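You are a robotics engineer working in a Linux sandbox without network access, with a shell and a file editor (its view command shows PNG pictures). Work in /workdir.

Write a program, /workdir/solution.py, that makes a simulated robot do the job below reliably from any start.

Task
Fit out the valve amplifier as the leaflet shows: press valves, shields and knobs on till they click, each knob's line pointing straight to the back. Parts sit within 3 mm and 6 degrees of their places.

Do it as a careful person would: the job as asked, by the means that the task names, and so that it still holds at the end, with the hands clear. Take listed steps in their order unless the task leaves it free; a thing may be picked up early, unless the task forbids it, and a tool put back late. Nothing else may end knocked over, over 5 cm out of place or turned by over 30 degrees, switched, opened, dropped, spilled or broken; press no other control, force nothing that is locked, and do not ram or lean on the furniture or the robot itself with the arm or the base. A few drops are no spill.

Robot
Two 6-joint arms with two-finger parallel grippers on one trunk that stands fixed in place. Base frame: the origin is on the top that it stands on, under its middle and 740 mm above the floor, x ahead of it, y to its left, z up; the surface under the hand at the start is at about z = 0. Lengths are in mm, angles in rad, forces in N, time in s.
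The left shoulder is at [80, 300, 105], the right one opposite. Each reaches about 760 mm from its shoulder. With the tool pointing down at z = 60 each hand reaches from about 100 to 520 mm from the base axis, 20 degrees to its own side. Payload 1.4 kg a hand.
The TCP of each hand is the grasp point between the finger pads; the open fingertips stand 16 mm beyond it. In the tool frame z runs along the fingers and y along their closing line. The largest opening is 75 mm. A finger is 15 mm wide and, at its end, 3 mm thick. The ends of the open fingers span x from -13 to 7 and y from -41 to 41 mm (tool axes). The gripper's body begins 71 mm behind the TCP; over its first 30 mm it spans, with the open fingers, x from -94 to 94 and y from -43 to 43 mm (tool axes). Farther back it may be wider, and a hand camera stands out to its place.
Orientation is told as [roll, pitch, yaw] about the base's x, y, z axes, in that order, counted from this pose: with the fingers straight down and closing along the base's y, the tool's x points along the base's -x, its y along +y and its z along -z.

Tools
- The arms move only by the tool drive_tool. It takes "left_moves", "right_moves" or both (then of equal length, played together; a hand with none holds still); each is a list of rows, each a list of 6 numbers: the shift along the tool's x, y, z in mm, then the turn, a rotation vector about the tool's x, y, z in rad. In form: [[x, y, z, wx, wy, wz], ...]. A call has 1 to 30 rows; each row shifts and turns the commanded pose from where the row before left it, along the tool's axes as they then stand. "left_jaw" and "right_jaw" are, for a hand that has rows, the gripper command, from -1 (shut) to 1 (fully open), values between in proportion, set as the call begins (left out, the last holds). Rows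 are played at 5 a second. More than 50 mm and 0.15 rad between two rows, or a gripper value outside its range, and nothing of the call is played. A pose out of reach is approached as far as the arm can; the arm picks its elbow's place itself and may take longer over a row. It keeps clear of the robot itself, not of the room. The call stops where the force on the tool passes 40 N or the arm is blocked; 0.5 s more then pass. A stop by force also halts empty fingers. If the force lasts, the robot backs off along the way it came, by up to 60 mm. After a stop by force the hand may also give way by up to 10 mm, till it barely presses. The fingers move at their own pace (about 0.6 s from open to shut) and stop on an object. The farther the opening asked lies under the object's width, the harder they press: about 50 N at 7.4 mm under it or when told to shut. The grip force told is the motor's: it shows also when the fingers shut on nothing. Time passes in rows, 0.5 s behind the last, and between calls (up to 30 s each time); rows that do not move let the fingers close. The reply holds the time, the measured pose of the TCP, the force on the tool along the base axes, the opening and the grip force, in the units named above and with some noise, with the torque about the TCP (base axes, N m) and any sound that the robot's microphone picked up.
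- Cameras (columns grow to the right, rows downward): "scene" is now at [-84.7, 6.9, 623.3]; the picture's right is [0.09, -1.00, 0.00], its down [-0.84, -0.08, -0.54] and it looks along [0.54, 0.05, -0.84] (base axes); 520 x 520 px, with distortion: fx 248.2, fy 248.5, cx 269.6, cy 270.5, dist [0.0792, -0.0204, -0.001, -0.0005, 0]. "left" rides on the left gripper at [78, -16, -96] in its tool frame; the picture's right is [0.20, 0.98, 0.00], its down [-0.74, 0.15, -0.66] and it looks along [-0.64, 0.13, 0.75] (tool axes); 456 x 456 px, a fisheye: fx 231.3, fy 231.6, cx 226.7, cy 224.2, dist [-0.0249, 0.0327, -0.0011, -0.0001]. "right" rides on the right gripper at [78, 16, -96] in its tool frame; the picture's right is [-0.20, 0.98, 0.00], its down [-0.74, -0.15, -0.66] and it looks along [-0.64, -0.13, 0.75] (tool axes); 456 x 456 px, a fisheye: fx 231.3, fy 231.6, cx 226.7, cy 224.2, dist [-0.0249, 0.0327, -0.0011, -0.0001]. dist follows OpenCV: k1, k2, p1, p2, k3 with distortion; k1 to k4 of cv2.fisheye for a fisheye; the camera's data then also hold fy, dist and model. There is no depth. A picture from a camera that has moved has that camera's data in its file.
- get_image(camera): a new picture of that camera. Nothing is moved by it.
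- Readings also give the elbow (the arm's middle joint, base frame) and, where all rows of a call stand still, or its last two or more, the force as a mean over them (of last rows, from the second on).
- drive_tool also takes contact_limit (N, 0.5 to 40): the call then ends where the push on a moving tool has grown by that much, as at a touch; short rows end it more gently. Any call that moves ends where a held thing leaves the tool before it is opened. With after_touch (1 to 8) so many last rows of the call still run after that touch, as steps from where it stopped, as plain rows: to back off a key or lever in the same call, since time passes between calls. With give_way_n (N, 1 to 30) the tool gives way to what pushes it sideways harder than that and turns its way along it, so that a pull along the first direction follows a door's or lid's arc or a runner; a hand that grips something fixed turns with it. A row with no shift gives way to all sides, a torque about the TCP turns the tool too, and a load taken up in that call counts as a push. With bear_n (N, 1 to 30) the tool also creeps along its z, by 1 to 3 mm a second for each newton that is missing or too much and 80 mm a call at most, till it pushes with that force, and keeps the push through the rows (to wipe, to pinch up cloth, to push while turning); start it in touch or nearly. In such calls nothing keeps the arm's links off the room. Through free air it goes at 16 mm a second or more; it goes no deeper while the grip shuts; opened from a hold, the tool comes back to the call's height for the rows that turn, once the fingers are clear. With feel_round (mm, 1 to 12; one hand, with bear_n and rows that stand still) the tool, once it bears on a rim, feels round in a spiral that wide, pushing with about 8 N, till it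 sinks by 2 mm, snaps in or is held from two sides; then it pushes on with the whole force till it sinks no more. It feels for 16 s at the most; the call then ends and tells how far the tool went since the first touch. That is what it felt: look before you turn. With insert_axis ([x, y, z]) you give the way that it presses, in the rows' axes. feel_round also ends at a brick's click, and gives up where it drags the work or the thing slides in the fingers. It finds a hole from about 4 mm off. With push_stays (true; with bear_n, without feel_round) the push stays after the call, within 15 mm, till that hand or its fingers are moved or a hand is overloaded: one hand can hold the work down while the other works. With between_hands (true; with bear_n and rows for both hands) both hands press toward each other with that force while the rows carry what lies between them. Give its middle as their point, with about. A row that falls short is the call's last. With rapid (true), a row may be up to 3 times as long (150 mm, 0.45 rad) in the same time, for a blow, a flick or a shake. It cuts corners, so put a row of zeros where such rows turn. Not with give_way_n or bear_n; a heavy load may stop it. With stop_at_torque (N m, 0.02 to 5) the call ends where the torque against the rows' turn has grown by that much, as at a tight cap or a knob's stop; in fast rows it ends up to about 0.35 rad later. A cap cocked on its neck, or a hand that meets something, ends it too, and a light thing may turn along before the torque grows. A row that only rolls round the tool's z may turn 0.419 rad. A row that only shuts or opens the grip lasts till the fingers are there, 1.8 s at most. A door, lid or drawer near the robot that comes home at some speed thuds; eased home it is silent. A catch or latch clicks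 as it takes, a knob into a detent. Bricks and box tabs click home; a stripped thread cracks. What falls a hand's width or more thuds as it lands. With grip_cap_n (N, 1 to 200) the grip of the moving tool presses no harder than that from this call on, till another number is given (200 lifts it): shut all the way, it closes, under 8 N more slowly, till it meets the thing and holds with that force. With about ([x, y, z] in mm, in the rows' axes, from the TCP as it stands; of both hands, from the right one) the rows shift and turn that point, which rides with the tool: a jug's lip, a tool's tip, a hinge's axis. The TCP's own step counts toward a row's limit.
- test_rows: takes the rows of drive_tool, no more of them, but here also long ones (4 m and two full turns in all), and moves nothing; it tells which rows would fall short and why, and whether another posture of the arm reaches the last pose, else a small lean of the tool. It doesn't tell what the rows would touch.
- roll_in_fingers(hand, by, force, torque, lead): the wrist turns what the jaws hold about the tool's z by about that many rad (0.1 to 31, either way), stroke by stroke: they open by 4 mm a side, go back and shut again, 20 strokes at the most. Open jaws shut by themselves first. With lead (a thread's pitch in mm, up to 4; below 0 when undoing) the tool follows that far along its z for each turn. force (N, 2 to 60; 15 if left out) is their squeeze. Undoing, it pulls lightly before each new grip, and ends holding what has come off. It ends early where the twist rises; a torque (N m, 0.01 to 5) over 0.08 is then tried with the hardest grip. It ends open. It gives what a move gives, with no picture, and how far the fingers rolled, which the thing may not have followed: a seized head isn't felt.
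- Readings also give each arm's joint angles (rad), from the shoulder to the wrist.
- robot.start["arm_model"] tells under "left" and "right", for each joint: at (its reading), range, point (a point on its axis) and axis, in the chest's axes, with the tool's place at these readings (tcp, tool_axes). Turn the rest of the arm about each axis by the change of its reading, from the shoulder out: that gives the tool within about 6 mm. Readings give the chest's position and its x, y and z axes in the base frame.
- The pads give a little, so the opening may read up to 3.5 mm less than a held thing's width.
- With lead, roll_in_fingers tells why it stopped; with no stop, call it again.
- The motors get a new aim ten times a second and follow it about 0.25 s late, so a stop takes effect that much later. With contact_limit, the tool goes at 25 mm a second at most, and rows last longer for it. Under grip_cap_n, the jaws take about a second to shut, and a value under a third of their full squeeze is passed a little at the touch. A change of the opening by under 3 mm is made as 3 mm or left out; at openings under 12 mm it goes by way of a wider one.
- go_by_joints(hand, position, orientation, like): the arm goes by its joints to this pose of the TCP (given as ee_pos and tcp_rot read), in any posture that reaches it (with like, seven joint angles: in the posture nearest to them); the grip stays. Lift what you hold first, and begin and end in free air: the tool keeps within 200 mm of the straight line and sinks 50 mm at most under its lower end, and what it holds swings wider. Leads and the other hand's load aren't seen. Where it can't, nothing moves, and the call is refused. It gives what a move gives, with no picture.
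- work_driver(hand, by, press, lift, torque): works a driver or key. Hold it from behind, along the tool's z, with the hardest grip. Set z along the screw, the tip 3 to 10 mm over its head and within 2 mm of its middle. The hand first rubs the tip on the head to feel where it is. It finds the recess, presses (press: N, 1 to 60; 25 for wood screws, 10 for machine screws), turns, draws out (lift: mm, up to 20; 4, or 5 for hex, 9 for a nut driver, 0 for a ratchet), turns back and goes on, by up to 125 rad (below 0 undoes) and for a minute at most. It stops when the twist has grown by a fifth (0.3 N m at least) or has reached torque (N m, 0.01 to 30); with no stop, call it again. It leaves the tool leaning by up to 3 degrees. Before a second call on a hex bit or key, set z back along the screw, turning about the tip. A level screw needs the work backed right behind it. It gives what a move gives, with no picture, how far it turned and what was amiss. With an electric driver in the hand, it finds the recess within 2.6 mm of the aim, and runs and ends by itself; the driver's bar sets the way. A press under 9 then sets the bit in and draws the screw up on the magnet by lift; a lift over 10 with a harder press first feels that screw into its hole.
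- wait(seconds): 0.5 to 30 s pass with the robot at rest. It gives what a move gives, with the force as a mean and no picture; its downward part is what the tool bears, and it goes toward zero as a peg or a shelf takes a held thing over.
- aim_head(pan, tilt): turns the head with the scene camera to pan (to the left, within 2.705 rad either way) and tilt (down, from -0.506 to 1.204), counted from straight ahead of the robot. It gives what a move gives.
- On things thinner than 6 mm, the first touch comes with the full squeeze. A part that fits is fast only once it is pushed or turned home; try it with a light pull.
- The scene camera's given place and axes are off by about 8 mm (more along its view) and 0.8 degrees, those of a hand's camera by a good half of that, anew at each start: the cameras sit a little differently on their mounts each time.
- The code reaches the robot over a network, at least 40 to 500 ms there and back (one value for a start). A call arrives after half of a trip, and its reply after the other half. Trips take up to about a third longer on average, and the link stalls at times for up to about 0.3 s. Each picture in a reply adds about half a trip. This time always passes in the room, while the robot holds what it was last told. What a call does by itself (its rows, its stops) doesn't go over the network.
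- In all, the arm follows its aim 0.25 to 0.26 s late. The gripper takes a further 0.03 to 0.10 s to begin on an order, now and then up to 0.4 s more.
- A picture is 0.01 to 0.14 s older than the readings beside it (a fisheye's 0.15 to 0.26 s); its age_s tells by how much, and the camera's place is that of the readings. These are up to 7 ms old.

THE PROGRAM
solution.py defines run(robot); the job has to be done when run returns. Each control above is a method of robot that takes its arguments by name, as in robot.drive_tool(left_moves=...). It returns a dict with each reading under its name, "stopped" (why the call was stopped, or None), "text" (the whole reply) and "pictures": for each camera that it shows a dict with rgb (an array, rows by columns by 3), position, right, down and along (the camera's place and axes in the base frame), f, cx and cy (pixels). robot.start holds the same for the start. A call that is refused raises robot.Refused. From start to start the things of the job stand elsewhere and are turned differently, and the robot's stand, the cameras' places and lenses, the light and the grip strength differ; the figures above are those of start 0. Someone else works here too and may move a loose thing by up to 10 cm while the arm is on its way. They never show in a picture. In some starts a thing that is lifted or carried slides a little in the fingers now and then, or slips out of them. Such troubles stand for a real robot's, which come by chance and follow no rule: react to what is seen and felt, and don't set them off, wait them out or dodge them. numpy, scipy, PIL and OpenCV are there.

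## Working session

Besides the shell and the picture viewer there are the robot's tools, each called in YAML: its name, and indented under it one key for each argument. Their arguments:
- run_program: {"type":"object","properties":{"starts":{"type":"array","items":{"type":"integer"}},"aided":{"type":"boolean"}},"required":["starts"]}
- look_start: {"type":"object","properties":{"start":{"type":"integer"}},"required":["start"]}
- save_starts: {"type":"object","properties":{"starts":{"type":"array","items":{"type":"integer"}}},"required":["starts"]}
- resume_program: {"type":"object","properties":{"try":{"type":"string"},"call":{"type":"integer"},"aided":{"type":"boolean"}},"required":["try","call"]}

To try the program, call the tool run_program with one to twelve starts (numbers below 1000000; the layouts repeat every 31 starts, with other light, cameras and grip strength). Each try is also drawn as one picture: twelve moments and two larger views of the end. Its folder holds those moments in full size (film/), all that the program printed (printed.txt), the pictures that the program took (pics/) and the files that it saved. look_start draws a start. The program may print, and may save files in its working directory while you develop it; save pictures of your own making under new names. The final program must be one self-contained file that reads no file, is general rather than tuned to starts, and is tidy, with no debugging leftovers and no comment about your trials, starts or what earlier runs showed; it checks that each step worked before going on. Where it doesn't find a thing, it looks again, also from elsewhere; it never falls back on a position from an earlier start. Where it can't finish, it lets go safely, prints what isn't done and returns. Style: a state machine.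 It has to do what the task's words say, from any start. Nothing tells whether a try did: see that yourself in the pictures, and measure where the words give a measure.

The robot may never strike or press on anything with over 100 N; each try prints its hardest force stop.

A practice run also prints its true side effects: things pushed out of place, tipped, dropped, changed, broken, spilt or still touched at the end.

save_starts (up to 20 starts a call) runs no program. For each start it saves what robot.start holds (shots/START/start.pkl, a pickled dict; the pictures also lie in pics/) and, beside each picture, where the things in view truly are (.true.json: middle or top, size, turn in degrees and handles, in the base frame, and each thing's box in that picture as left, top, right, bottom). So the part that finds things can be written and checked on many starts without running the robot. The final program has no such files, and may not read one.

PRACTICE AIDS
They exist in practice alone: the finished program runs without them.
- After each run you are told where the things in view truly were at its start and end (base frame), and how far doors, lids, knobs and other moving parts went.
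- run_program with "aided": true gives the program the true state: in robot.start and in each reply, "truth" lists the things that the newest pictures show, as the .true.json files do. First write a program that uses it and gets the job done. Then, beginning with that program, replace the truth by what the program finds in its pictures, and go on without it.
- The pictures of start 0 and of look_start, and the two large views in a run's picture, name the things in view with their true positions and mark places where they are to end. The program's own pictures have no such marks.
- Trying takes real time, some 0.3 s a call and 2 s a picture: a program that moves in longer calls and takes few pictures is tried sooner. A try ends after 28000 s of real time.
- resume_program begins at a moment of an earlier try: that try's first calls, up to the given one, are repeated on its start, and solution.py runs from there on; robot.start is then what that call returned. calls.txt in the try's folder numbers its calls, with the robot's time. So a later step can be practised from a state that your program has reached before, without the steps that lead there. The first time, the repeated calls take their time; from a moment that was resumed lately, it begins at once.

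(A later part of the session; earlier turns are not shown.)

```bash
cd /workdir && cat src/e_parts.py src/f_sight.py src/f_table.py src/g_plan.py
```

```text
# ---------------------------------------------------------------- the parts

SPINS = pose(turn(2, np.arange(0, 360, 10) * DEG))


class Kind:
    """A kind of part. Its frame sits in its foot, with z along its axis and, on a knob, x along its line.

    width is what the fingers meet at the given heights. Above its seat, the foot is carried at lift and lands on a
    rim at entry. A push of trial sinks it well below the rim if it has found its way in; one of snap takes it home."""

    def __init__(self, name, length, radius, width, heights, lift, entry, trial, snap):
        self.name, self.length, self.radius, self.width = name, length, radius, width
        self.lift, self.entry, self.trial, self.snap = lift, entry, trial, snap
        height, tilt, depth = (g.ravel() for g in np.meshgrid(heights, np.arange(-180, 180, 7.5) * DEG, (0, 6, 11)))
        self.grasps = pose(tool_axes(0, tilt), height[:, None] * EZ) @ pose(p=3 * EX - depth[:, None] * EZ)
        self.fitting = (height - (16 - depth) * np.cos(tilt) - 7.5 * np.abs(np.sin(tilt)) > 5.4) & (np.abs(tilt) < 68 * DEG)
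        self.costs = 0.15 * depth + 0.08 * np.abs(height - heights[0]) + 3 * np.square(tilt - 0.1).clip(max=1)


RECTIFIER = Kind('rectifier', 89, 19, 37, (52, 58), 22, 11, 13, 27)
POWER = Kind('power valve', 85, 16, 29.5, (56, 48, 66), 22, 11, 13, 27)
PREAMP = Kind('preamp valve', 58, 10.5, 21, (36, 28, 44), 18, 7.5, 13, 20)
SHIELD = Kind('shield', 62, 14, 28, (44, 32, 53), 66, 6, 0, 32)
KNOB = Kind('knob', 18, 13.5, 21, (11.5, 13.5, 15.5), 24, 13, 0, 25)
KINDS = [RECTIFIER, POWER, PREAMP, SHIELD, KNOB]


class Part:
    def __init__(self, kind, T):
        self.kind, self.T, self.tries = kind, T, 0

    @property
    def axis(self):
        return self.T[:3, 2]

    @property
    def ends(self):
        return apply(self.T, [[0, 0, 0], [0, 0, self.kind.length]])

    @property
    def centre(self):
        return self.ends.mean(0)

    @property
    def tilt(self):
        return np.arccos(np.clip(self.T[2, 2], -1, 1))

    def placed(self, centre, axis):
        R = swing(self.axis, axis) @ self.T[:3, :3]
        return Part(self.kind, pose(R, centre - self.kind.length / 2 * axis))

    def stands_at(self, seat):
        return self.kind is seat.kind and self.tilt < 15 * DEG and norm((self.ends[0] - seat.ends[0])[:2]) < 6

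    def solid(self):
        return Rod(*self.ends, self.kind.radius)

    def balls(self):
        r, length = self.kind.radius, self.kind.length
        return np.column_stack([apply(self.T, np.outer(np.linspace(0.6 * r, length - 0.6 * r, 5), EZ)), [r] * 5])


def seats(kind, places, height):
    return [Part(kind, pose(p=[x, y, DECK + height])) for x, y, _ in places]


# The leaflet's steps; within each, the seats that are farthest from the parts come first.
STEPS = [seats(RECTIFIER, LARGE_SOCKETS[:1], 0.5), seats(POWER, LARGE_SOCKETS[:0:-1], 0.5),
         seats(PREAMP, SMALL_SOCKETS[::-1], 0), seats(SHIELD, SMALL_SOCKETS, 1), seats(KNOB, SHAFTS, 2)]
SEATS = [seat for step in STEPS for seat in step]


# ---------------------------------------------------------------- seeing parts
# A small convolutional network looks at cuts of a picture, scaled to PIXEL mm. It answers to parts that stand about
# upright in the cut: each cell of 4 by 4 pixels tells which kind of part it lies on, where that part's foot and top
# are, and how unsure it is of these four numbers.

PIXEL = 0.8
BLOCK = [(288, 32), (32, 32)]
LAYERS = [(108, 16), (64, 32), *BLOCK, (128, 32), *BLOCK * 5, (32, 14)]
DILATIONS = ((1, 1), (2, 2), (4, 1), (2, 1))


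def neighbours(x, step=(1, 1)):
    (height, width, _), (down, across) = x.shape, step
    x = np.pad(x, ((down, down), (across, across), (0, 0)))
    return np.concatenate([x[i * down:, j * across:][:height, :width] for i in range(3) for j in range(3)], -1)


def halved(x):
    return np.concatenate([x[i::2, j::2] for i in (0, 1) for j in (0, 1)], -1)


def network(x, weights):
    layers = iter(weights)

    def dense(x):
        matrix = next(layers)
        return (x.reshape(-1, x.shape[-1]) @ matrix[1:] + matrix[0]).reshape(*x.shape[:2], -1)

    def residual(x, step=(1, 1)):
        return x + dense(np.maximum(dense(neighbours(x, step)), 0))

    fine = residual(dense(halved(np.maximum(dense(neighbours(halved(x))), 0))))
    coarse = dense(halved(np.maximum(fine, 0)))
    for step in DILATIONS:
        coarse = residual(coarse, step)
    return dense(np.maximum(residual(fine + coarse.repeat(2, 0).repeat(2, 1)), 0))


def cell_grid(shape, step, pad=0):
    rows, columns = ((np.arange(-pad, size // step + pad) + 0.5) * step - size / 2 for size in shape)
    return PIXEL * np.stack(np.meshgrid(columns, rows), -1)


class Cut:
    """What the network makes of a view round a target. Places in a cut are in mm, on a plane through the target."""

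    def __init__(self, view, target, up, shape, mirrors=(1,)):
        along = unit(target - view.eye)
        right = unit(np.cross(along, up))
        self.view, self.target, self.axes = view, target, np.column_stack([right, np.cross(along, right), along])
        pixels = view.project(self.points(cell_grid(shape, 8, 1))).astype(np.float32)
        pixels = cv2.resize(pixels, None, fx=8, fy=8)[8:-8, 8:-8]
        image = np.log(cv2.remap(view.rgb, pixels, None, cv2.INTER_LINEAR) + np.float32(10)) - view.level
        y = np.concatenate([network(image[:, ::m], WEIGHTS)[:, ::m] * np.where(np.isin(range(14), (6, 8)), m, 1)
                            for m in mirrors]).reshape(-1, 14)
        odds = np.exp(y[:, :6] - y[:, :6].max(1, keepdims=True))
        odds = (odds / odds.sum(1, keepdims=True))[:, 1:]
        kept, cells = odds.sum(1) > 0.1, np.tile(cell_grid(shape, 4).reshape(-1, 1, 2), (len(mirrors), 1, 1))
        self.odds = odds[kept] / len(mirrors)
        self.votes = cells[kept] + 8 * PIXEL * y[kept, 6:10].reshape(-1, 2, 2)
        self.variances = np.square(PIXEL * np.exp(y[kept, 10:].clip(-2, 4))).reshape(-1, 2, 2)

    def points(self, places):
        return self.target + places @ self.axes[:, :2].T

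    def places(self, points):
        seen = (points - self.view.eye) @ self.axes
        return seen[..., :2] / seen[..., 2:] * norm(self.target - self.view.eye)

    def gather(self, kind, ends):
        """Where the cells that vote for about these ends put them, the variances, and how much of the part shows."""
        for reach in (11, 6, 3):
            miss = (np.square(self.votes - ends) / (reach ** 2 + 4 * self.variances)).sum((1, 2))
            share = self.odds[:, KINDS.index(kind)] * np.exp(-miss / 2)
            weights = share[:, None, None] / self.variances
            total = weights.sum(0) + 1e-4
            ends = ends + (weights * (self.votes - ends)).sum(0) / total
        radius = 0.85 * kind.radius
        area = radius * (np.pi * radius + 2 * norm(ends[1] - ends[0]) * max(1 - 1.2 * kind.radius / kind.length, 0.5))
        return ends, 12 / total + 0.04, min(share.sum() * (4 * PIXEL) ** 2 / area, 1.0)

    def finds(self):
        """(share, kind, view, foot and top) of all that looks like a part."""
        for kind, odds in zip(KINDS, self.odds.T):
            votes, sureness = self.votes[odds > 0.4], 1 / self.variances[odds > 0.4].sum((1, 2))
            while len(votes) > 10:
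                first = votes[sureness.argmax()]
                ends, _, share = self.gather(kind, first)
                if share > 0.3:
                    yield share, kind, self.view, self.points(ends)
                others = np.minimum(*(norm((votes - e).mean(1)) for e in (first, ends))) > kind.radius
                votes, sureness = votes[others], sureness[others]


class Sighting:
    """Where a view shows the ends of a part that is expected about there."""

    def __init__(self, view, part):
        self.cut = Cut(view, part.centre, part.axis, (144, 80), (1, -1))
        self.ends, variances, self.share = self.cut.gather(part.kind, self.cut.places(part.ends))
        covariance = np.diag(variances.ravel() / min(2 * self.share + 1e-3, 1) ** 2) + view.doubt ** 2 * np.tile(np.eye(2), (2, 2))
        self.whiten = np.linalg.inv(np.linalg.cholesky(covariance))

    def misfit(self, ends):
        return self.whiten @ (self.cut.places(ends) - self.ends).ravel()


def shows(view, point, farthest=380):
    return 50 < norm(point - view.eye) < farthest and view.inside(view.project(point), 8)


def refined(part, views, frame, spread, rounds=3):
    """The part as the views show it, free to turn and shift in a frame by about spread; and each view's support."""
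    local, x, spread = inv(frame) @ part.T, np.zeros(6), np.multiply(spread, [DEG] * 3 + [1] * 3)
    views, support = [view for view in views if shows(view, part.centre)], np.zeros(0)
    for _ in range(rounds if views else 0):
        sightings = [Sighting(view, part) for view in views]

        def misfit(x):
            ends = Part(part.kind, nudged(frame, x * spread) @ local).ends
            return np.concatenate([x] + [sighting.misfit(ends) for sighting in sightings])

        best = least_squares(misfit, x, loss='soft_l1', f_scale=2, ftol=1e-3)
        x, part = best.x, Part(part.kind, nudged(frame, best.x * spread) @ local)
        support = np.array([s.share for s in sightings]) / (1 + (norm(best.fun[6:].reshape(-1, 4)) / 6) ** 2)
    return part, support


def line_angle(view, knob):
    """How far a knob's line is turned from the knob's x, how dark it shows, and how squarely its top is seen."""
    grey, radii = np.log(view.rgb.mean(2, dtype=np.float32) + 10), np.arange(2.5, 8.1, 0.25)
    angle, facing = 0.0, unit(view.eye - knob.ends[1]) @ knob.axis
    for turns, shifts, flanks in ((np.arange(-180, 180, 5), np.arange(-1.5, 1.6, 0.5), np.min),
                                  (np.arange(-20, 20.1, 0.5), np.arange(-1.6, 1.7, 0.1), np.mean)):
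        x, y = np.broadcast_arrays(radii, shifts[:, None, None] + np.array([-1.7, 1.7, -0.35, 0.35])[:, None])
        local = np.stack([x - 5.5, y, np.full_like(x, KNOB.length)], -1)
        axes = turn(2, angle + turns * DEG)
        local = np.einsum('tij,sfrj->tsfri', axes, local) + 5.5 * axes[:, None, None, None, :, 0]
        seen = sample(grey, view.project(apply(knob.T, local)), cv2.INTER_CUBIC)
        darkness = (flanks(seen[:, :, :2], 2) - seen[:, :, 2:].mean(2)).mean(-1).max(1)
        angle += turns[darkness.argmax()] * DEG
    return wrap(angle), darkness.max(), facing


# ---------------------------------------------------------------- what is on the table

BOARD, BOARD_HALF = 9.0, np.array([80, 95])
COLLARS = [(np.array([x, y, BOARD]), radius) for x, radius in ((42, 15), (-28, 11)) for y in (-62, 0, 62)]
TILES = level_grid((-165, -440), (165, 440), 110, 0.0).reshape(-1, 3)
# Where parts that haven't been found yet may be.
UNSEEN = [block([-200, -480, 0], [200, 450, 64]), block([-85, 195, 0], [85, 395, 100]), block([-97, -171, 0], [96, 171, 95])]


def locate_board(views, side):
    """The pose of the wooden board on one side of the amplifier, or None."""
    def outline(x, y):
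        outside = np.maximum(np.abs(x) - BOARD_HALF[0], np.abs(y) - BOARD_HALF[1])
        return np.sign(-outside) * (np.abs(outside) < 10)

    grid, total, weights = level_grid((-150, 295 * side - 160), (150, 295 * side + 160), 2.0, BOARD), 0, 1e-9
    for view in views:
        pixels = view.project(grid)
        r, g, b = np.moveaxis(np.log(sample(view.rgb, pixels) + np.float32(4)), -1, 0)
        weight = view.inside(pixels) * (g > view.level - 0.6) * (r - g < 0.65) * unit(view.eye - grid)[..., 2] ** 8
        total, weights = total + weight * (r - g), weights + weight
    score, T = best_outline(total / weights, grid, outline, BOARD_HALF + 26, np.arange(-12, 12.1, 1))
    return T if score > 0.15 else None


def crossings(kind, finds):
    """Parts of a kind where the finds of two views cross, those that most views agree on first."""
    shares, views, ends = zip(*[find[:1] + find[2:] for find in finds if find[1] is kind])
    eyes = np.array([view.eye for view in views])[:, None]
    rays = unit(np.array(ends) - eyes)
    i, j = np.nonzero(np.triu(norm(eyes - eyes[:, 0]) > 30))
    normal = np.cross(rays[i], rays[j])
    p, q = (eyes[a] + rays[a] * ((np.cross(eyes[j] - eyes[i], rays[b]) * normal).sum(-1) / (norm(normal) ** 2 + 1e-9))[..., None]
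            for a, b in ((i, j), (j, i)))
    ends = (p + q) / 2
    ends = ends[(norm(p - q).max(1) < 7) & (np.abs(norm(ends[:, 1] - ends[:, 0]) - kind.length) < 5 + 0.15 * kind.length)
                & (ends[..., 2].min(1) > -12) & (ends[..., 2].min(1) < DECK + 60)]
    agreement = (norm(np.cross(ends[:, None] - eyes, rays)).max(2) < 6) * np.array(shares)
    votes = sum(agreement[:, [other is view for other in views]].max(1) for view in set(views))
    return [Part(kind, np.eye(4)).placed((foot + top) / 2, unit(top - foot)) for foot, top in ends[np.argsort(-votes)]]


class Table:
    """What is known of the things round the amplifier."""

    def __init__(self, world):
        self.fixed = AMPLIFIER + LEADS + [LEAFLET, Rod(*apply(inv(world), [[-15, 0, 0], [-85, 0, 620]]), 45)]
        self.boards, self.loose, self.fitted = {}, [], []

    def solids(self, but=None):
        solids = self.fixed + [part.solid() for part in self.loose + self.fitted if part is not but]
        for side, T in self.boards.items():
            solids.append(Box(T @ pose(p=BOARD / 2 * EZ), [*BOARD_HALF, BOARD / 2]))
            solids += [Rod(*apply(T, [at, at + 12 * EZ]), radius) for at, radius in COLLARS if side > 0]
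        return solids

    def ground(self, point):
        if (np.abs(point[:2]) < [96, 171]).all():
            return DECK
        return BOARD * any((np.abs(apply(inv(T), point)[:2]) < BOARD_HALF).all() for T in self.boards.values())

    def lacking(self, kind):
        return sum(seat.kind is kind for seat in SEATS) - sum(part.kind is kind for part in self.loose + self.fitted)

    def settled(self, part, views):
        """The part as the views show it, and their support; one that is nearly upright or level rests just so."""
        part, support = refined(part, views, pose(p=part.centre), (25, 25, 25, 10, 10, 10), 4)
        kind, floor = part.kind, self.ground(part.centre)
        if part.tilt < 13 * DEG:
            axis, height = EZ, floor + kind.length / 2
        elif abs(part.axis[2]) < 0.1 and kind is not KNOB:
            axis, height = unit(part.axis * [1, 1, 0]), floor + kind.radius
        else:
            return part, support
        if floor < DECK and abs(part.centre[2] - height) < 7:
            part = part.placed([*part.centre[:2], height], axis)
            return refined(part, views, pose(p=part.centre), (0.05, 0.05, 10, 5, 5, 0.05), 1)
        return part, support

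    def any_way_up(self, part, views):
        """Like settled, but a part that isn't upright is also tried end for end, and a knob upright."""
        ways = [self.settled(part, views)]
        part = ways[0][0]
        if part.tilt > 40 * DEG:
            ways.append(self.settled(Part(part.kind, part.T @ pose(turn(0, np.pi), part.kind.length * EZ)), views))
        if part.kind is KNOB and part.tilt > 1 * DEG:
            ways.append(self.settled(part.placed(part.centre, EZ), views))
        return max(ways, key=lambda way: way[1].sum())

    def finds_in(self, view):
        for tile in TILES:
            target = tile + (self.ground(tile) + 25) * EZ
            if shows(view, target, 310):
                for up in frame_along(unit(target - view.eye), EZ) @ turn(2, np.arange(0, 360, 30) * DEG) @ EX:
                    yield from Cut(view, target, up, (192, 192)).finds()

    def find_parts(self, finds, views):
        """Adds those of the parts that are still lacking which several of the views agree on."""
        found = []
        for kind in [kind for kind in KINDS if self.lacking(kind) and any(find[1] is kind for find in finds)]:
            tried = [part.centre for part in self.loose + self.fitted if part.kind is kind]
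            enough = len(tried) + self.lacking(kind) + 3
            for guess in crossings(kind, finds):
                if len(tried) < enough and all(norm(guess.centre - centre) > 1.5 * kind.radius for centre in tried):
                    tried.append(guess.centre)
                    near = sorted((v for v in views if shows(v, guess.centre)), key=lambda v: norm(v.eye - guess.centre))[:6]
                    part, support = self.any_way_up(guess, near)
                    if np.sort(support)[:-1].sum() > 0.4 and -5 < part.centre[2] - self.ground(part.centre) < 65:
                        found.append((support.sum() / (len(support) + 3), part))
        for _, part in sorted(found, key=lambda pair: -pair[0]):
            if self.lacking(part.kind) and all(other.solid().distance(part.centre) > 3 for other in self.loose + self.fitted
                                               if (other.kind, part.kind) != (PREAMP, SHIELD)):
                self.loose.append(part)


# ---------------------------------------------------------------- planning

BACK_OFF = 48.0
HARDEST_PUSH = 34.0
COST_OF_REGRASP = 9.0


def backed(T, distance=BACK_OFF):
    return T @ pose(p=-distance * EZ)


def room_at(space, tool, lift):
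    """For tool poses (n, 4, 4): about the least room in mm, up to 9, while the hand comes, goes and lifts."""
    arm, least = space.arm, np.zeros(len(tool))
    left = np.flatnonzero(tool[:, 2, 2] < 0)
    left = left[joint_margin(solve_joints(inv(arm.cal.base) @ tool[left])) > 0]
    least[left] = 9
    for T in (tool, backed(tool), backed(tool, 20), moved(tool, lift * EZ), moved(tool, lift / 2 * EZ)):
        if len(left):
            q = arm.readings_for(T[left])
            hand, room = space.gaps(q)
            hand = (hand + 3 * (space.hand[:, 3] < 3.2)).min(1)
            least[left] = np.min([least[left], 100 * (joint_margin(q) - 0.04), hand, room], 0)
            left = left[least[left] > 0]
    return least


class Plan:
    """An arm takes a part with a grasp (the tool in the part's frame) to a goal, its seat or a resting place."""

    def __init__(self, cost, arm, part, grasp, goal, goal_grasp, opening):
        self.cost, self.arm, self.part, self.grasp, self.opening = cost, arm, part, grasp, opening
        self.goal, self.goal_tool = goal, goal.T @ goal_grasp

    @property
    def seat(self):
        return self.goal if self.goal in SEATS else None


class Planner:
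    """Plans for one part, with the fingers opened by play more than its width; surroundings(arm) lists the obstacles."""

    def __init__(self, arms, surroundings, part, play, rng):
        self.arms, self.part, self.kind, self.rng = arms, part, part.kind, rng
        self.grasps, self.opening, self.tables = SPINS @ self.kind.grasps[:, None], self.kind.width + play, {}
        self.spaces = {arm: Space(arm, surroundings(arm), self.opening) for arm in arms}

    def costs(self, arm, place, grasps):
        """What it costs to hold the part at a place with each of the grasps: for lack of room, and of strength at a seat."""
        tool, seated = (place.T @ grasps).reshape(-1, 4, 4), place in SEATS
        room = room_at(self.spaces[arm], tool, self.kind.lift if seated else 24)
        costs = np.where(room > 0, 14 / (room.clip(0) + 1), np.inf)
        if seated and (room > 0).any():
            q, foot = arm.readings_for(tool[room > 0]), place.ends[0]
            limit, least = arm.push_limit(q, foot), self.kind.snap if self.part.stands_at(place) else self.kind.trial
            leads = np.abs(arm.push_lead(q, foot, self.kind.snap)[:, 3:]).clip(max=0.25)
            costs[room > 0] += np.where(limit < least, np.inf, COST_OF_REGRASP * (limit < self.kind.snap + 2)) \
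                + 8 * leads.sum(1) + 10 * (0.3 - joint_margin(q)).clip(0)
        return costs.reshape(grasps.shape[:-2])

    def table(self, arm, place, wanted):
        """Costs by grasp and by spin about the part's axis; infinite for grasps that aren't wanted."""
        if (arm, place) not in self.tables:
            self.tables[arm, place] = np.full(self.grasps.shape[:2], np.nan)
        table = self.tables[arm, place]
        new = wanted & np.isnan(table[:, 0])
        table[new] = self.costs(arm, place, self.grasps[new])
        return np.where(wanted[:, None], table, np.inf)

    def leg(self, arm, part, goal):
        """The best plan with one grasp at both places. The spin is kept for a knob's seat and for a part that is there."""
        seated = goal in SEATS
        start = self.table(arm, part, self.kind.fitting | (not seated))
        end = self.table(arm, goal, np.isfinite(start).any(1))
        keyed = seated and (self.kind is KNOB or part.stands_at(goal))
        total = start + (end if keyed else end.min(1, keepdims=True)) + self.kind.costs[:, None]
        grasp, spin = np.unravel_index(total.argmin(), total.shape)
        return Plan(total[grasp, spin] + norm(part.centre - arm.cal.base[:3, 3]) / 100, arm, part, self.grasps[grasp, spin],
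                    goal, self.grasps[grasp, spin if keyed else end[grasp].argmin()], self.opening)

    def direct(self, seats, part=None):
        """The best plan to one of the seats, of which the first are preferred."""
        plans = [(self.leg(arm, part or self.part, seat), k) for k, seat in enumerate(seats) for arm in self.arms]
        return min(plans, key=lambda pair: pair[0].cost + 2 * pair[1])[0]

    def resting_places(self, arm, count):
        """Free places on the table, with the part upright if it can stand, else lying."""
        kind, rng, obstacles = self.kind, self.rng, self.spaces[arm].obstacles
        tilts = [90] if kind not in (SHIELD, KNOB) else [0, 0, 0, 90] if kind is SHIELD else [0, 0, 30, 30, 90]
        for _ in range(40 * count):
            spot = arm.cal.base[:3, 3] * [1, 1, 0] + turn(2, rng.uniform(-1.6, 1.6)) @ [rng.uniform(150, 430), 0, 0]
            tilt = rng.choice(tilts) * DEG
            place = Part(kind, pose(turn(2, rng.uniform(-np.pi, np.pi)) @ turn(1, tilt), spot + kind.radius * np.sin(tilt) * EZ))
            if np.abs(place.ends[:, 1]).max() < 385 and place.ends[:, 0].max() < 195 and \
                    gaps(place.ends * [1, 1, 0] + 45 * EZ, 0, obstacles, 60).min() > 35 and \
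                    all(o.distance(place.ends).min() > kind.radius + 16 for o in obstacles):
                yield place
                count -= 1
                if not count:
                    return

    def by_way_of_rest(self, seats, count, enough):
        """The first leg of the best way over a resting place, with the cost of the whole way; or None."""
        best = None
        usable = [arm for arm in self.arms if np.isfinite(self.table(arm, self.part, self.kind.fitting | True)).any()]
        for arm in usable:
            for place in self.resting_places(arm, count):
                first = self.leg(arm, self.part, place)
                if first.cost + 5 < (best.cost if best else np.inf):
                    onward = self.direct(seats, place).cost if seats else 0
                    first.cost += min(onward, 60 + 10 * place.tilt + norm(place.centre) / 50) - 5
                    best = min(first, best or first, key=lambda plan: plan.cost)
                    if best.cost < enough:
                        return best
        return best

    def onward(self, plan, grasp, goals):
        """The plan anew for the part as it is now held, to the first of the goals that it can be brought to; or None."""
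        for goal in goals:
            grasps = (SPINS[:1] if self.kind is KNOB and goal in SEATS else SPINS) @ grasp
            likeness = ((goal.T @ grasps)[:, :3, :3] * plan.goal_tool[:3, :3]).sum((1, 2))
            costs = self.costs(plan.arm, goal, grasps) + 6 * np.sqrt((3 - likeness).clip(0))
            if np.isfinite(costs).any():
                return Plan(costs.min(), plan.arm, plan.part, grasp, goal, grasps[costs.argmin()], plan.opening)
        return None


def viewpoints(arm, obstacles, target, rng, distance, steepness, avoid=(), count=6000):
    """Joint angles and camera places from which an arm sees a target, ahead of its fingers and unhidden."""
    up = rng.uniform(steepness, 1, count)
    towards = (turn(2, rng.uniform(-np.pi, np.pi, count)) @ np.stack([np.sqrt(1 - up ** 2), 0 * up, up], 1)[..., None])[..., 0]
    eyes = target + towards * rng.uniform(*distance, (count, 1))
    axes = frame_along(-towards, rng.normal(size=(count, 3)))
    axes = axes @ turn(1, rng.uniform(-0.25, 0.25, count)) @ turn(0, -rng.uniform(0.3, 0.6, count))
    tool = pose(axes, eyes) @ inv(arm.cal.mount)
    kept = np.flatnonzero(joint_margin(solve_joints(inv(arm.cal.base) @ tool)) > 0.12)[:600]
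    if not len(kept):
        return np.zeros((0, 6)), np.zeros((0, 3))
    q, eyes = arm.readings_for(tool[kept]), eyes[kept]
    clear = (Space(arm, [*obstacles, *avoid]).clearance(q) > 22) & unhidden(eyes, target, obstacles)
    return q[clear], eyes[clear]


def unhidden(eyes, targets, obstacles, nearest=0.14):
    return gaps(targets + (eyes - targets) * np.geomspace(nearest, 0.95, 20)[:, None, None], 0, obstacles).min(0) > 1
```

```bash
cd /workdir && cat src/h_job.py
```

```text
# ---------------------------------------------------------------- the job

SEARCH = [np.zeros(3)] * 2 + [turn(2, k * 2.4) @ EX * (1.1 + 0.1 * k) for k in range(12)]
GRIP = 50
MOST_TRIES = 10


class Job:
    """The state machine: each state is a method that does one step, checks it, and gives the next state."""

    def __init__(self, robot):
        self.robot, self.rng = robot, np.random.default_rng(0)
        self.arms, self.table, self.tries = [], None, dict.fromkeys(SEATS, 0)
        self.seats, self.part, self.plan, self.watcher = [], None, None, None
        self.held, self.reaching, self.line_read = None, False, False
        self.last_seen, self.misses, self.mishaps, self.reviews = np.zeros(3), 0, 0, 0

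    def run(self):
        state, setbacks = self.start, 0
        while state and setbacks < 80:
            try:
                state = state()
            except (Setback, self.robot.Refused) as setback:
                print(f'Setback in {state.__name__}: {setback}')
                state, setbacks = self.recover, setbacks + 1
        self.finish()

    # -------- moving and looking

    def other(self, arm):
        return self.arms[arm is self.arms[0]]

    def obstacles(self, arm, but=None):
        return self.table.solids(but) + self.other(arm).solids()

    def go(self, arm, q, avoid=(), **options):
        load = self.held.balls() if self.held and arm is self.plan.arm else None
        space = Space(arm, [*self.obstacles(arm), *avoid], options.get('opening'), load)
        for _ in range(4):
            way = space.route(arm.q, q, self.rng)
            if way is not None and arm.can_follow(way):
                return arm.follow(way, **options)
        raise NoWay(f'there is no clear way for the {arm.name} arm')

    def park(self, *arms, avoid=()):
        for arm in arms:
            if travel(arm.q - arm.rest) > 25:
                self.go(arm, arm.rest, avoid, still=0)
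            if arm.opening < 70:
                arm.grip(75)

    def views_of(self, target, count, but=None, distance=(130, 200), steepness=0.4, avoid=(), earlier=()):
        """Pictures of a target, from directions that differ as much as they can from each other and from earlier ones."""
        views = []
        for arm in sorted(self.arms, key=lambda arm: norm(arm.cal.base[:3, 3] - target)):
            if len(views) < count:
                self.park(self.other(arm), avoid=avoid)
                q, eyes = viewpoints(arm, self.obstacles(arm, but), target, self.rng, distance, steepness, avoid)
                towards, left = unit(eyes - target), np.ones(len(q), bool)
                while len(views) < count and left.any() and (~left).sum() < count + 4:
                    variety = np.min([left * 0.9] + [norm(towards - unit(v.eye - target)) for v in (*earlier, *views)], 0)
                    best = np.where(left, variety + 0.3 * towards[:, 2] - travel(q - arm.q) / 2500, -np.inf).argmax()
                    left[best] = False
                    with suppress(NoWay):
                        self.go(arm, q[best], avoid)
                        views.append(arm.look())
        return views

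    def watching_places(self):
        """Joint angles from which the free arm's camera sees the held part over its seat, the best first."""
        plan, arm, watcher = self.plan, self.plan.arm, self.other(self.plan.arm)
        kind, foot = self.held.kind, plan.seat.ends[0] + (self.held.kind.entry + 7) * EZ
        low = moved(self.goal_tool(), (kind.entry + 7) * EZ)
        hand = arm.solids(arm.readings_for(low))
        taken = [solid for T in (self.goal_tool(), backed(low)) for solid in arm.solids(arm.readings_for(T), plan.opening)]
        q, eyes = viewpoints(watcher, self.table.solids(), foot, self.rng, (140, 280), 0.25, arm.solids() + taken, 16000)
        if not len(q):
            return q
        around = [solid for solid in self.table.solids() if solid.distance(foot) > 2] + hand
        shown = sum(share * unhidden(eyes, foot + height * kind.length * EZ, around, 0.06)
                    for height, share in ((0.05, 3), (0.3, 2), (0.6, 1), (0.9, 1)))
        lettering = sum(unhidden(eyes, np.array([x, y, DECK + 3]), around) for x, y, _, _ in PATCHES[::2])
        towards, own = unit(eyes - foot), unit(apply(low, arm.cal.mount[:3, 3]) - foot)
        worth = (shown + 0.5) * lettering.clip(max=9) * norm(np.cross(towards, own)) * \
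            np.sqrt(norm(towards[:, :2]) * towards[:, 2].clip(max=0.55)) / (norm(eyes - foot) + 30)
        return q[np.argsort(-worth)]

    def post_watcher(self):
        watcher, self.watcher = self.other(self.plan.arm), None
        for q in self.watching_places()[:4]:
            with suppress(NoWay):
                self.go(watcher, q)
                self.watcher = watcher
                return

    def with_line(self, knob, views, most=np.pi):
        """A knob with its x along the line that the views show, and whether they do show it."""
        readings = [(*line_angle(view, knob), view) for view in views if shows(view, knob.centre)]
        readings = [(facing / norm(view.eye - knob.centre), angle) for angle, darkness, facing, view in readings
                    if darkness > 0.2 and facing > 0.3 and abs(angle) < most]
        return Part(KNOB, knob.T @ pose(turn(2, max(readings, default=(0, 0))[1]))), bool(readings)

    def check_place(self):
        """The part is where the hand is going; small differences are taken over."""
        part, views = self.plan.part, [self.plan.arm.look()]
        seen, support = refined(part, views, pose(p=part.centre), (0.7, 0.7, 6, 6, 6, 1))
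        if part.kind is KNOB:
            seen = self.with_line(seen, views)[0]
        if support.sum() < 0.15 or norm(seen.ends - part.ends).max() > 11 or seen.T[:3, 0] @ part.T[:3, 0] < np.cos(20 * DEG):
            raise Setback(f'the {part.kind.name} is not where it was')
        part.T = seen.T

    def holds(self):
        kind = self.plan.part.kind
        return kind.width - 6 < self.plan.arm.opening < 2 * kind.radius + 2

    def measure_held(self, watcher=None, pushing=False):
        """Finds anew how the part sits in the fingers; gives the part in the world."""
        views = [self.plan.arm.look(pushing)] + ([watcher.look()] if watcher else [])
        if not self.holds():
            raise Setback(f'the {self.held.kind.name} has slipped from the fingers')
        held, tool = self.held, views[0].tool
        held = held.placed(held.centre * [1, 0, 1], unit(held.axis * [1, 0, 1]))
        views[0].doubt = 0.3
        part, _ = refined(Part(held.kind, tool @ held.T), views, tool, (1.2, 6, 1.2, 2.5, 0.7, 2.5))
        if part.kind is KNOB:
            part, self.line_read = self.with_line(part, views)
        self.held = Part(part.kind, inv(tool) @ part.T)
        return part

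    def goal_tool(self):
        """The pose of the tool, near the planned one, that brings the part as it is now held to the goal."""
        goal, R = self.plan.goal, self.plan.goal_tool[:3, :3]
        if self.plan.seat and self.held.kind is KNOB:
            return goal.T @ inv(self.held.T)
        R = swing(R @ self.held.axis, goal.axis) @ R
        return pose(R, goal.ends[0] - R @ self.held.ends[0])

    def over_valve(self):
        """Whether the hand holds a shield that has begun to go down over its valve."""
        part = Part(self.held.kind, self.plan.arm.T @ self.held.T)
        return part.kind is SHIELD and any(seat.kind is PREAMP and norm((part.ends[0] - seat.ends[0])[:2]) < 9 and
                                           part.ends[0, 2] < seat.ends[1, 2] - 12 for seat in self.table.fitted)

    def planner(self, part, play):
        return Planner(self.arms, lambda arm: self.table.solids(part) + self.other(arm).solids(self.other(arm).rest, 75),
                       part, play, self.rng)

    def let_go(self):
        arm = self.plan.arm
        arm.grip(self.plan.opening)
        self.held = None
        arm.follow(arm.line(backed(arm.T)), pace=12)
        self.reaching = False

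    # -------- states

    def start(self):
        picture = self.robot.start['pictures']['scene']
        for pan, tilt in ((0, 1.0), (0.3, 0.9), (-0.3, 0.9), (0, 0.7)):
            world = locate_amplifier(View(picture, given_pose(picture)))
            if world is not None:
                self.table, self.arms = Table(world), [Arm(self.robot, name, world) for name in SIDE]
                return self.calibrate
            self.robot.aim_head(pan=pan, tilt=tilt)
            picture = self.robot.get_image(camera='scene')['pictures']['scene']
        return None

    def calibrate(self):
        """Each arm looks at the print on the deck from a dozen postures that differ as much as they can."""
        for arm in self.arms:
            self.park(*self.arms, avoid=UNSEEN)
            q, _ = viewpoints(arm, self.obstacles(arm), np.array([-25, 0, DECK + 20]), self.rng, (180, 250), 0.55, UNSEEN)
            visited = [arm.q]
            while len(arm.cal.samples) < 12 and len(visited) < min(25, len(q)):
                visited.append(q[(norm(q[:, None] - visited).min(1) * (len(visited) > 1) - 0.15 * norm(q - arm.q)).argmax()])
                with suppress(NoWay):
                    self.go(arm, visited[-1], UNSEEN)
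                    arm.look()
            if len(arm.cal.samples) < 12:
                raise Setback(f'the {arm.name} camera does not find the print')
        return self.survey

    def survey(self):
        """Looks at the table tile by tile: at all of it the first time, later from where a part went missing outwards."""
        table, first, views, finds = self.table, len(self.table.boards) < 2, [], []
        targets = np.array([tile + (table.ground(tile) + 30) * EZ for tile in TILES])
        seen, focus = np.zeros(len(TILES)), targets[-1] if first else self.last_seen
        self.park(*self.arms)
        while seen.min() < 2 and (first or table.lacking(self.seats[0].kind)):
            k = np.where(seen < 2, norm(targets - focus), np.inf).argmin()
            for view in self.views_of(targets[k], int(2 - seen[k]), None, (170, 240), 0.65, UNSEEN, views):
                views.append(view)
                finds += table.finds_in(view)
                seen += (norm(targets - view.eye) < 280) & (unit(view.eye - targets)[:, 2] > 0.6) & \
                    view.inside(view.project(targets), 50) & unhidden(view.eye, targets, table.solids() + view.arm.solids()[-1:])
            seen[k] = 2
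            if not first:
                table.find_parts(finds, views)
        if first:
            boards = {side: locate_board(views, side) for side in SIDE.values()}
            table.boards = {side: T for side, T in boards.items() if T is not None}
            if len(table.boards) < 2:
                raise Setback('the boards are not both in sight')
            table.find_parts(finds, views)
        return self.choose

    def open_seats(self):
        """The empty seats of the first step that isn't done; a shield needs its valve under it."""
        fitted = self.table.fitted
        for step in STEPS:
            seats = [seat for seat in step if seat not in fitted and self.tries[seat] < MOST_TRIES and (
                seat.kind is not SHIELD or any(norm(part.ends[0] - seat.ends[0]) < 5 for part in fitted))]
            if seats:
                return seats
        return []

    def choose(self):
        self.plan, self.watcher, self.seats = None, None, self.open_seats()
        if not self.seats:
            return self.review
        parts = [part for part in self.table.loose if part.kind is self.seats[0].kind]
        if not parts:
            self.tries[self.seats[0]] += 3
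            return self.survey
        self.part = min(parts, key=lambda part: 12 * part.tries + min(self.planner(part, 13).direct(self.seats).cost, 40)
                        - 100 * any(part.stands_at(seat) for seat in self.seats))
        self.part.tries += 1
        return self.inspect

    def inspect(self):
        """A close look at the chosen part from several sides."""
        part, table = self.part, self.table
        views = self.views_of(part.centre, 2 if part.tilt < 5 * DEG else 4, part)
        seen, support = table.any_way_up(part, views)
        if support.sum() < 0.35 * max(len(views), 2):
            print(f'the {part.kind.name} is gone from its place')
            table.loose.remove(part)
            self.last_seen, self.tries[self.seats[0]] = part.centre, self.tries[self.seats[0]] + 1
            return self.survey
        part.T = (self.with_line(seen, views)[0] if part.kind is KNOB else Part(part.kind, np.eye(4)).placed(seen.centre, seen.axis)).T
        return self.make_plan

    def make_plan(self):
        seats = [seat for seat in self.seats if self.part.stands_at(seat)] or self.seats
        self.tries[seats[0]] += 1
        for play, count in ((13, 40), (7, 150)):
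            planner = self.planner(self.part, play)
            plan = planner.direct(seats)
            if plan.cost > 22 and not self.part.stands_at(seats[0]) or plan.cost == np.inf:
                plan = min(plan, planner.by_way_of_rest(seats, count, 22) or plan, key=lambda plan: plan.cost)
            if plan.cost < np.inf:
                self.plan = plan
                return self.pick
        raise Setback(f'no grasp reaches the {self.part.kind.name}')

    def pick(self):
        plan, arm, part = self.plan, self.plan.arm, self.plan.part
        self.park(self.other(arm))
        self.go(arm, arm.readings_for(backed(part.T @ plan.grasp)), opening=plan.opening)
        self.check_place()
        self.reaching = True
        arm.follow(arm.line(part.T @ plan.grasp), pace=12)
        self.check_place()
        if norm(arm.T[:3, 3] - (part.T @ plan.grasp)[:3, 3]) > 2:
            arm.follow(arm.line(part.T @ plan.grasp), pace=4)
        arm.aim(np.zeros(3), (part.T @ plan.grasp)[:3, 3], within=1.0, tries=3)
        arm.grip(0, GRIP)
        if not self.holds():
            raise Setback(f'the fingers closed to {arm.opening:.0f} mm on the {part.kind.name}')
        self.held, self.misses, self.mishaps = Part(part.kind, inv(arm.T) @ part.T), 0, 0
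        self.table.loose.remove(part)
        if plan.seat and part.stands_at(plan.seat) and part.kind is not KNOB:
            self.post_watcher()
            self.measure_held(self.watcher)
            return self.align if part.kind is SHIELD else self.press
        return self.lift

    def lift(self):
        arm, part = self.plan.arm, self.measure_held()
        self.park(self.other(arm))
        clear = [seat.ends[0, 2] + part.kind.lift + 6 for seat in SEATS if part.stands_at(seat)]
        arm.follow(arm.line(moved(arm.T, (max(clear[0] - part.ends[0, 2], 2) if clear else 26) * EZ)), pace=8)
        self.measure_held()
        return self.carry

    def carry(self):
        plan, arm = self.plan, self.plan.arm
        planner = Planner([arm], self.obstacles, plan.part, plan.opening - self.held.kind.width, self.rng)
        goals = [plan.goal] * (self.mishaps < 3) + list(planner.resting_places(arm, 60)) + [plan.part]
        self.plan = plan = planner.onward(plan, inv(self.held.T), goals) or plan
        self.go(arm, arm.readings_for(moved(self.goal_tool(), (plan.part.kind.lift + 12 if plan.seat else 24) * EZ)))
        if not plan.seat:
            return self.put_down
        self.misses = 0
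        self.post_watcher()
        return self.align

    def align(self):
        """Brings the foot to where the shoulder alone lowers it into the mouth of the seat."""
        arm, kind = self.plan.arm, self.held.kind
        shift = kind.entry * EZ + SEARCH[self.misses]
        mouth = self.plan.seat.ends[0] + shift
        for attempt in range(8):
            self.measure_held(self.watcher)
            foot, goal = self.held.ends[0], self.goal_tool()
            hover = arm.raised(moved(goal, shift), foot, 7)
            offset, twist = apply(arm.T, foot) - mouth, norm(rotvec(hover[:3, :3] @ arm.T[:3, :3].T))
            if twist > (10 if self.over_valve() else 25) * DEG or joint_margin(arm.readings_for(goal)) < 0.03:
                raise Setback(f'the {kind.name} has turned in the fingers')
            if offset[2] > kind.lift - kind.entry - 5 and (twist > 4 * DEG or norm(offset[:2]) > 5):
                arm.follow(arm.line(moved(goal, kind.lift * EZ)), pace=6)
                if kind is SHIELD and attempt < 3:
                    continue
            if twist > (1.5 + 0.25 * attempt) * DEG or not 3 < offset[2] < 12:
                arm.follow(arm.line(hover), pace=6)
            elif norm(arm.wrist_step(foot, mouth)[1]) < 0.45 + 0.07 * attempt:
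                break
            arm.aim(foot, mouth)
        return self.press

    def press(self):
        """Tries lightly whether the part has found its way in, then pushes harder and harder till it clicks."""
        arm, seat, kind, foot = self.plan.arm, self.plan.seat, self.held.kind, self.held.ends[0]
        rim, goal, arm.clicked = seat.ends[0, 2] + kind.entry, self.goal_tool(), False
        limit = min(arm.push_limit(arm.readings_for(goal), seat.ends[0]), HARDEST_PUSH)
        arm.sink(foot, min(rim - (6 if kind is KNOB else 3), apply(arm.T, foot)[2] - 1))
        if kind.trial:
            arm.push_till_click(goal, foot, (kind.trial / 2, min(kind.trial, limit)))
        if not arm.clicked and kind is not SHIELD and self.measure_held(self.watcher, True).ends[0, 2] > rim - 2:
            return self.retry
        if kind is KNOB:
            goal = self.goal_tool()
            arm.follow(arm.line(moved(goal, 2 * EZ)), pace=5)
        in_reach = limit > kind.snap - 3 and (self.line_read or kind is not KNOB)
        if in_reach or kind.trial:
            arm.push_till_click(goal, foot, np.linspace(kind.trial, limit, int((limit - kind.trial) / 3.5) + 2)[1:])
        if arm.clicked:
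            return self.release
        return self.retry if in_reach else self.leave

    def retry(self):
        """Lifts the part for a try a little to the side; one that stays down at its seat is fast already."""
        arm, seat, kind = self.plan.arm, self.plan.seat, self.held.kind
        self.misses += 1
        arm.relax()
        arm.sink(self.held.ends[0], seat.ends[0, 2] + kind.entry + 7)
        if self.measure_held(self.watcher, True).ends[0, 2] < seat.ends[0, 2] + 2:
            return self.release
        if self.misses == len(SEARCH):
            raise Setback(f'the {kind.name} does not find its way in')
        return self.align

    def release(self):
        arm, seat = self.plan.arm, self.plan.seat
        arm.relax()
        self.table.fitted.append(seat)
        self.let_go()
        self.verify(seat, [arm.look()] + ([self.watcher.look()] if self.watcher else []))
        return self.choose

    def leave(self):
        """This grasp can't press the part home; it stays standing in its seat, to be taken again from above."""
        self.plan.arm.relax()
        seat = self.plan.seat
        self.table.loose.append(Part(seat.kind, moved(seat.T, 5 * EZ)))
        self.let_go()
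        return self.choose

    def put_down(self):
        arm = self.plan.arm
        self.measure_held()
        arm.follow(arm.line(moved(self.goal_tool(), -1.5 * EZ)), pace=6)
        self.table.loose.append(Part(self.held.kind, arm.T @ self.held.T))
        self.let_go()
        return self.choose

    def verify(self, seat, views):
        """Takes a part off the list of the fitted ones if the views show that it isn't home."""
        part, support = refined(seat, views, seat.T, (2, 2, 1, 1, 1, 5))
        if support.sum() > 0.9 and part.ends[0, 2] > seat.ends[0, 2] + 4:
            print(f'a {seat.kind.name} is not home')
            self.table.fitted.remove(seat)
            self.table.loose.append(part)

    def review(self):
        self.reviews += 1
        views = [view for y in (70, -70) for view in self.views_of(np.array([-20, y, DECK + 30]), 2, None, (170, 230))]
        for seat in list(self.table.fitted):
            if seat.kind is not PREAMP:
                self.verify(seat, views)
        return self.choose if self.open_seats() and self.reviews < 3 else None

    def recover(self):
        """After a setback the hand comes clear, with the part if it still holds it."""
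        if not self.table:
            return None
        if self.held:
            self.mishaps += 1
            self.plan.arm.relax()
            if self.holds() and self.mishaps < 5 and self.plan.seat not in self.table.fitted:
                return self.leave if self.plan.seat and self.over_valve() else self.lift
            self.last_seen = apply(self.plan.arm.T, self.held.centre)
        if self.reaching:
            self.reaching = False
            self.let_go()
        if any(len(arm.cal.samples) < 12 for arm in self.arms):
            return self.calibrate
        return self.choose if len(self.table.boards) == 2 else self.survey

    def finish(self):
        with suppress(Setback, self.robot.Refused):
            if self.held:
                self.let_go()
            self.park(*self.arms)
        undone = [seat.kind.name for seat in SEATS if not self.table or seat not in self.table.fitted]
        print('Not fitted: ' + ', '.join(undone) if undone else 'All valves, shields and knobs are fitted.')


def run(robot):
    Job(robot).run()
```

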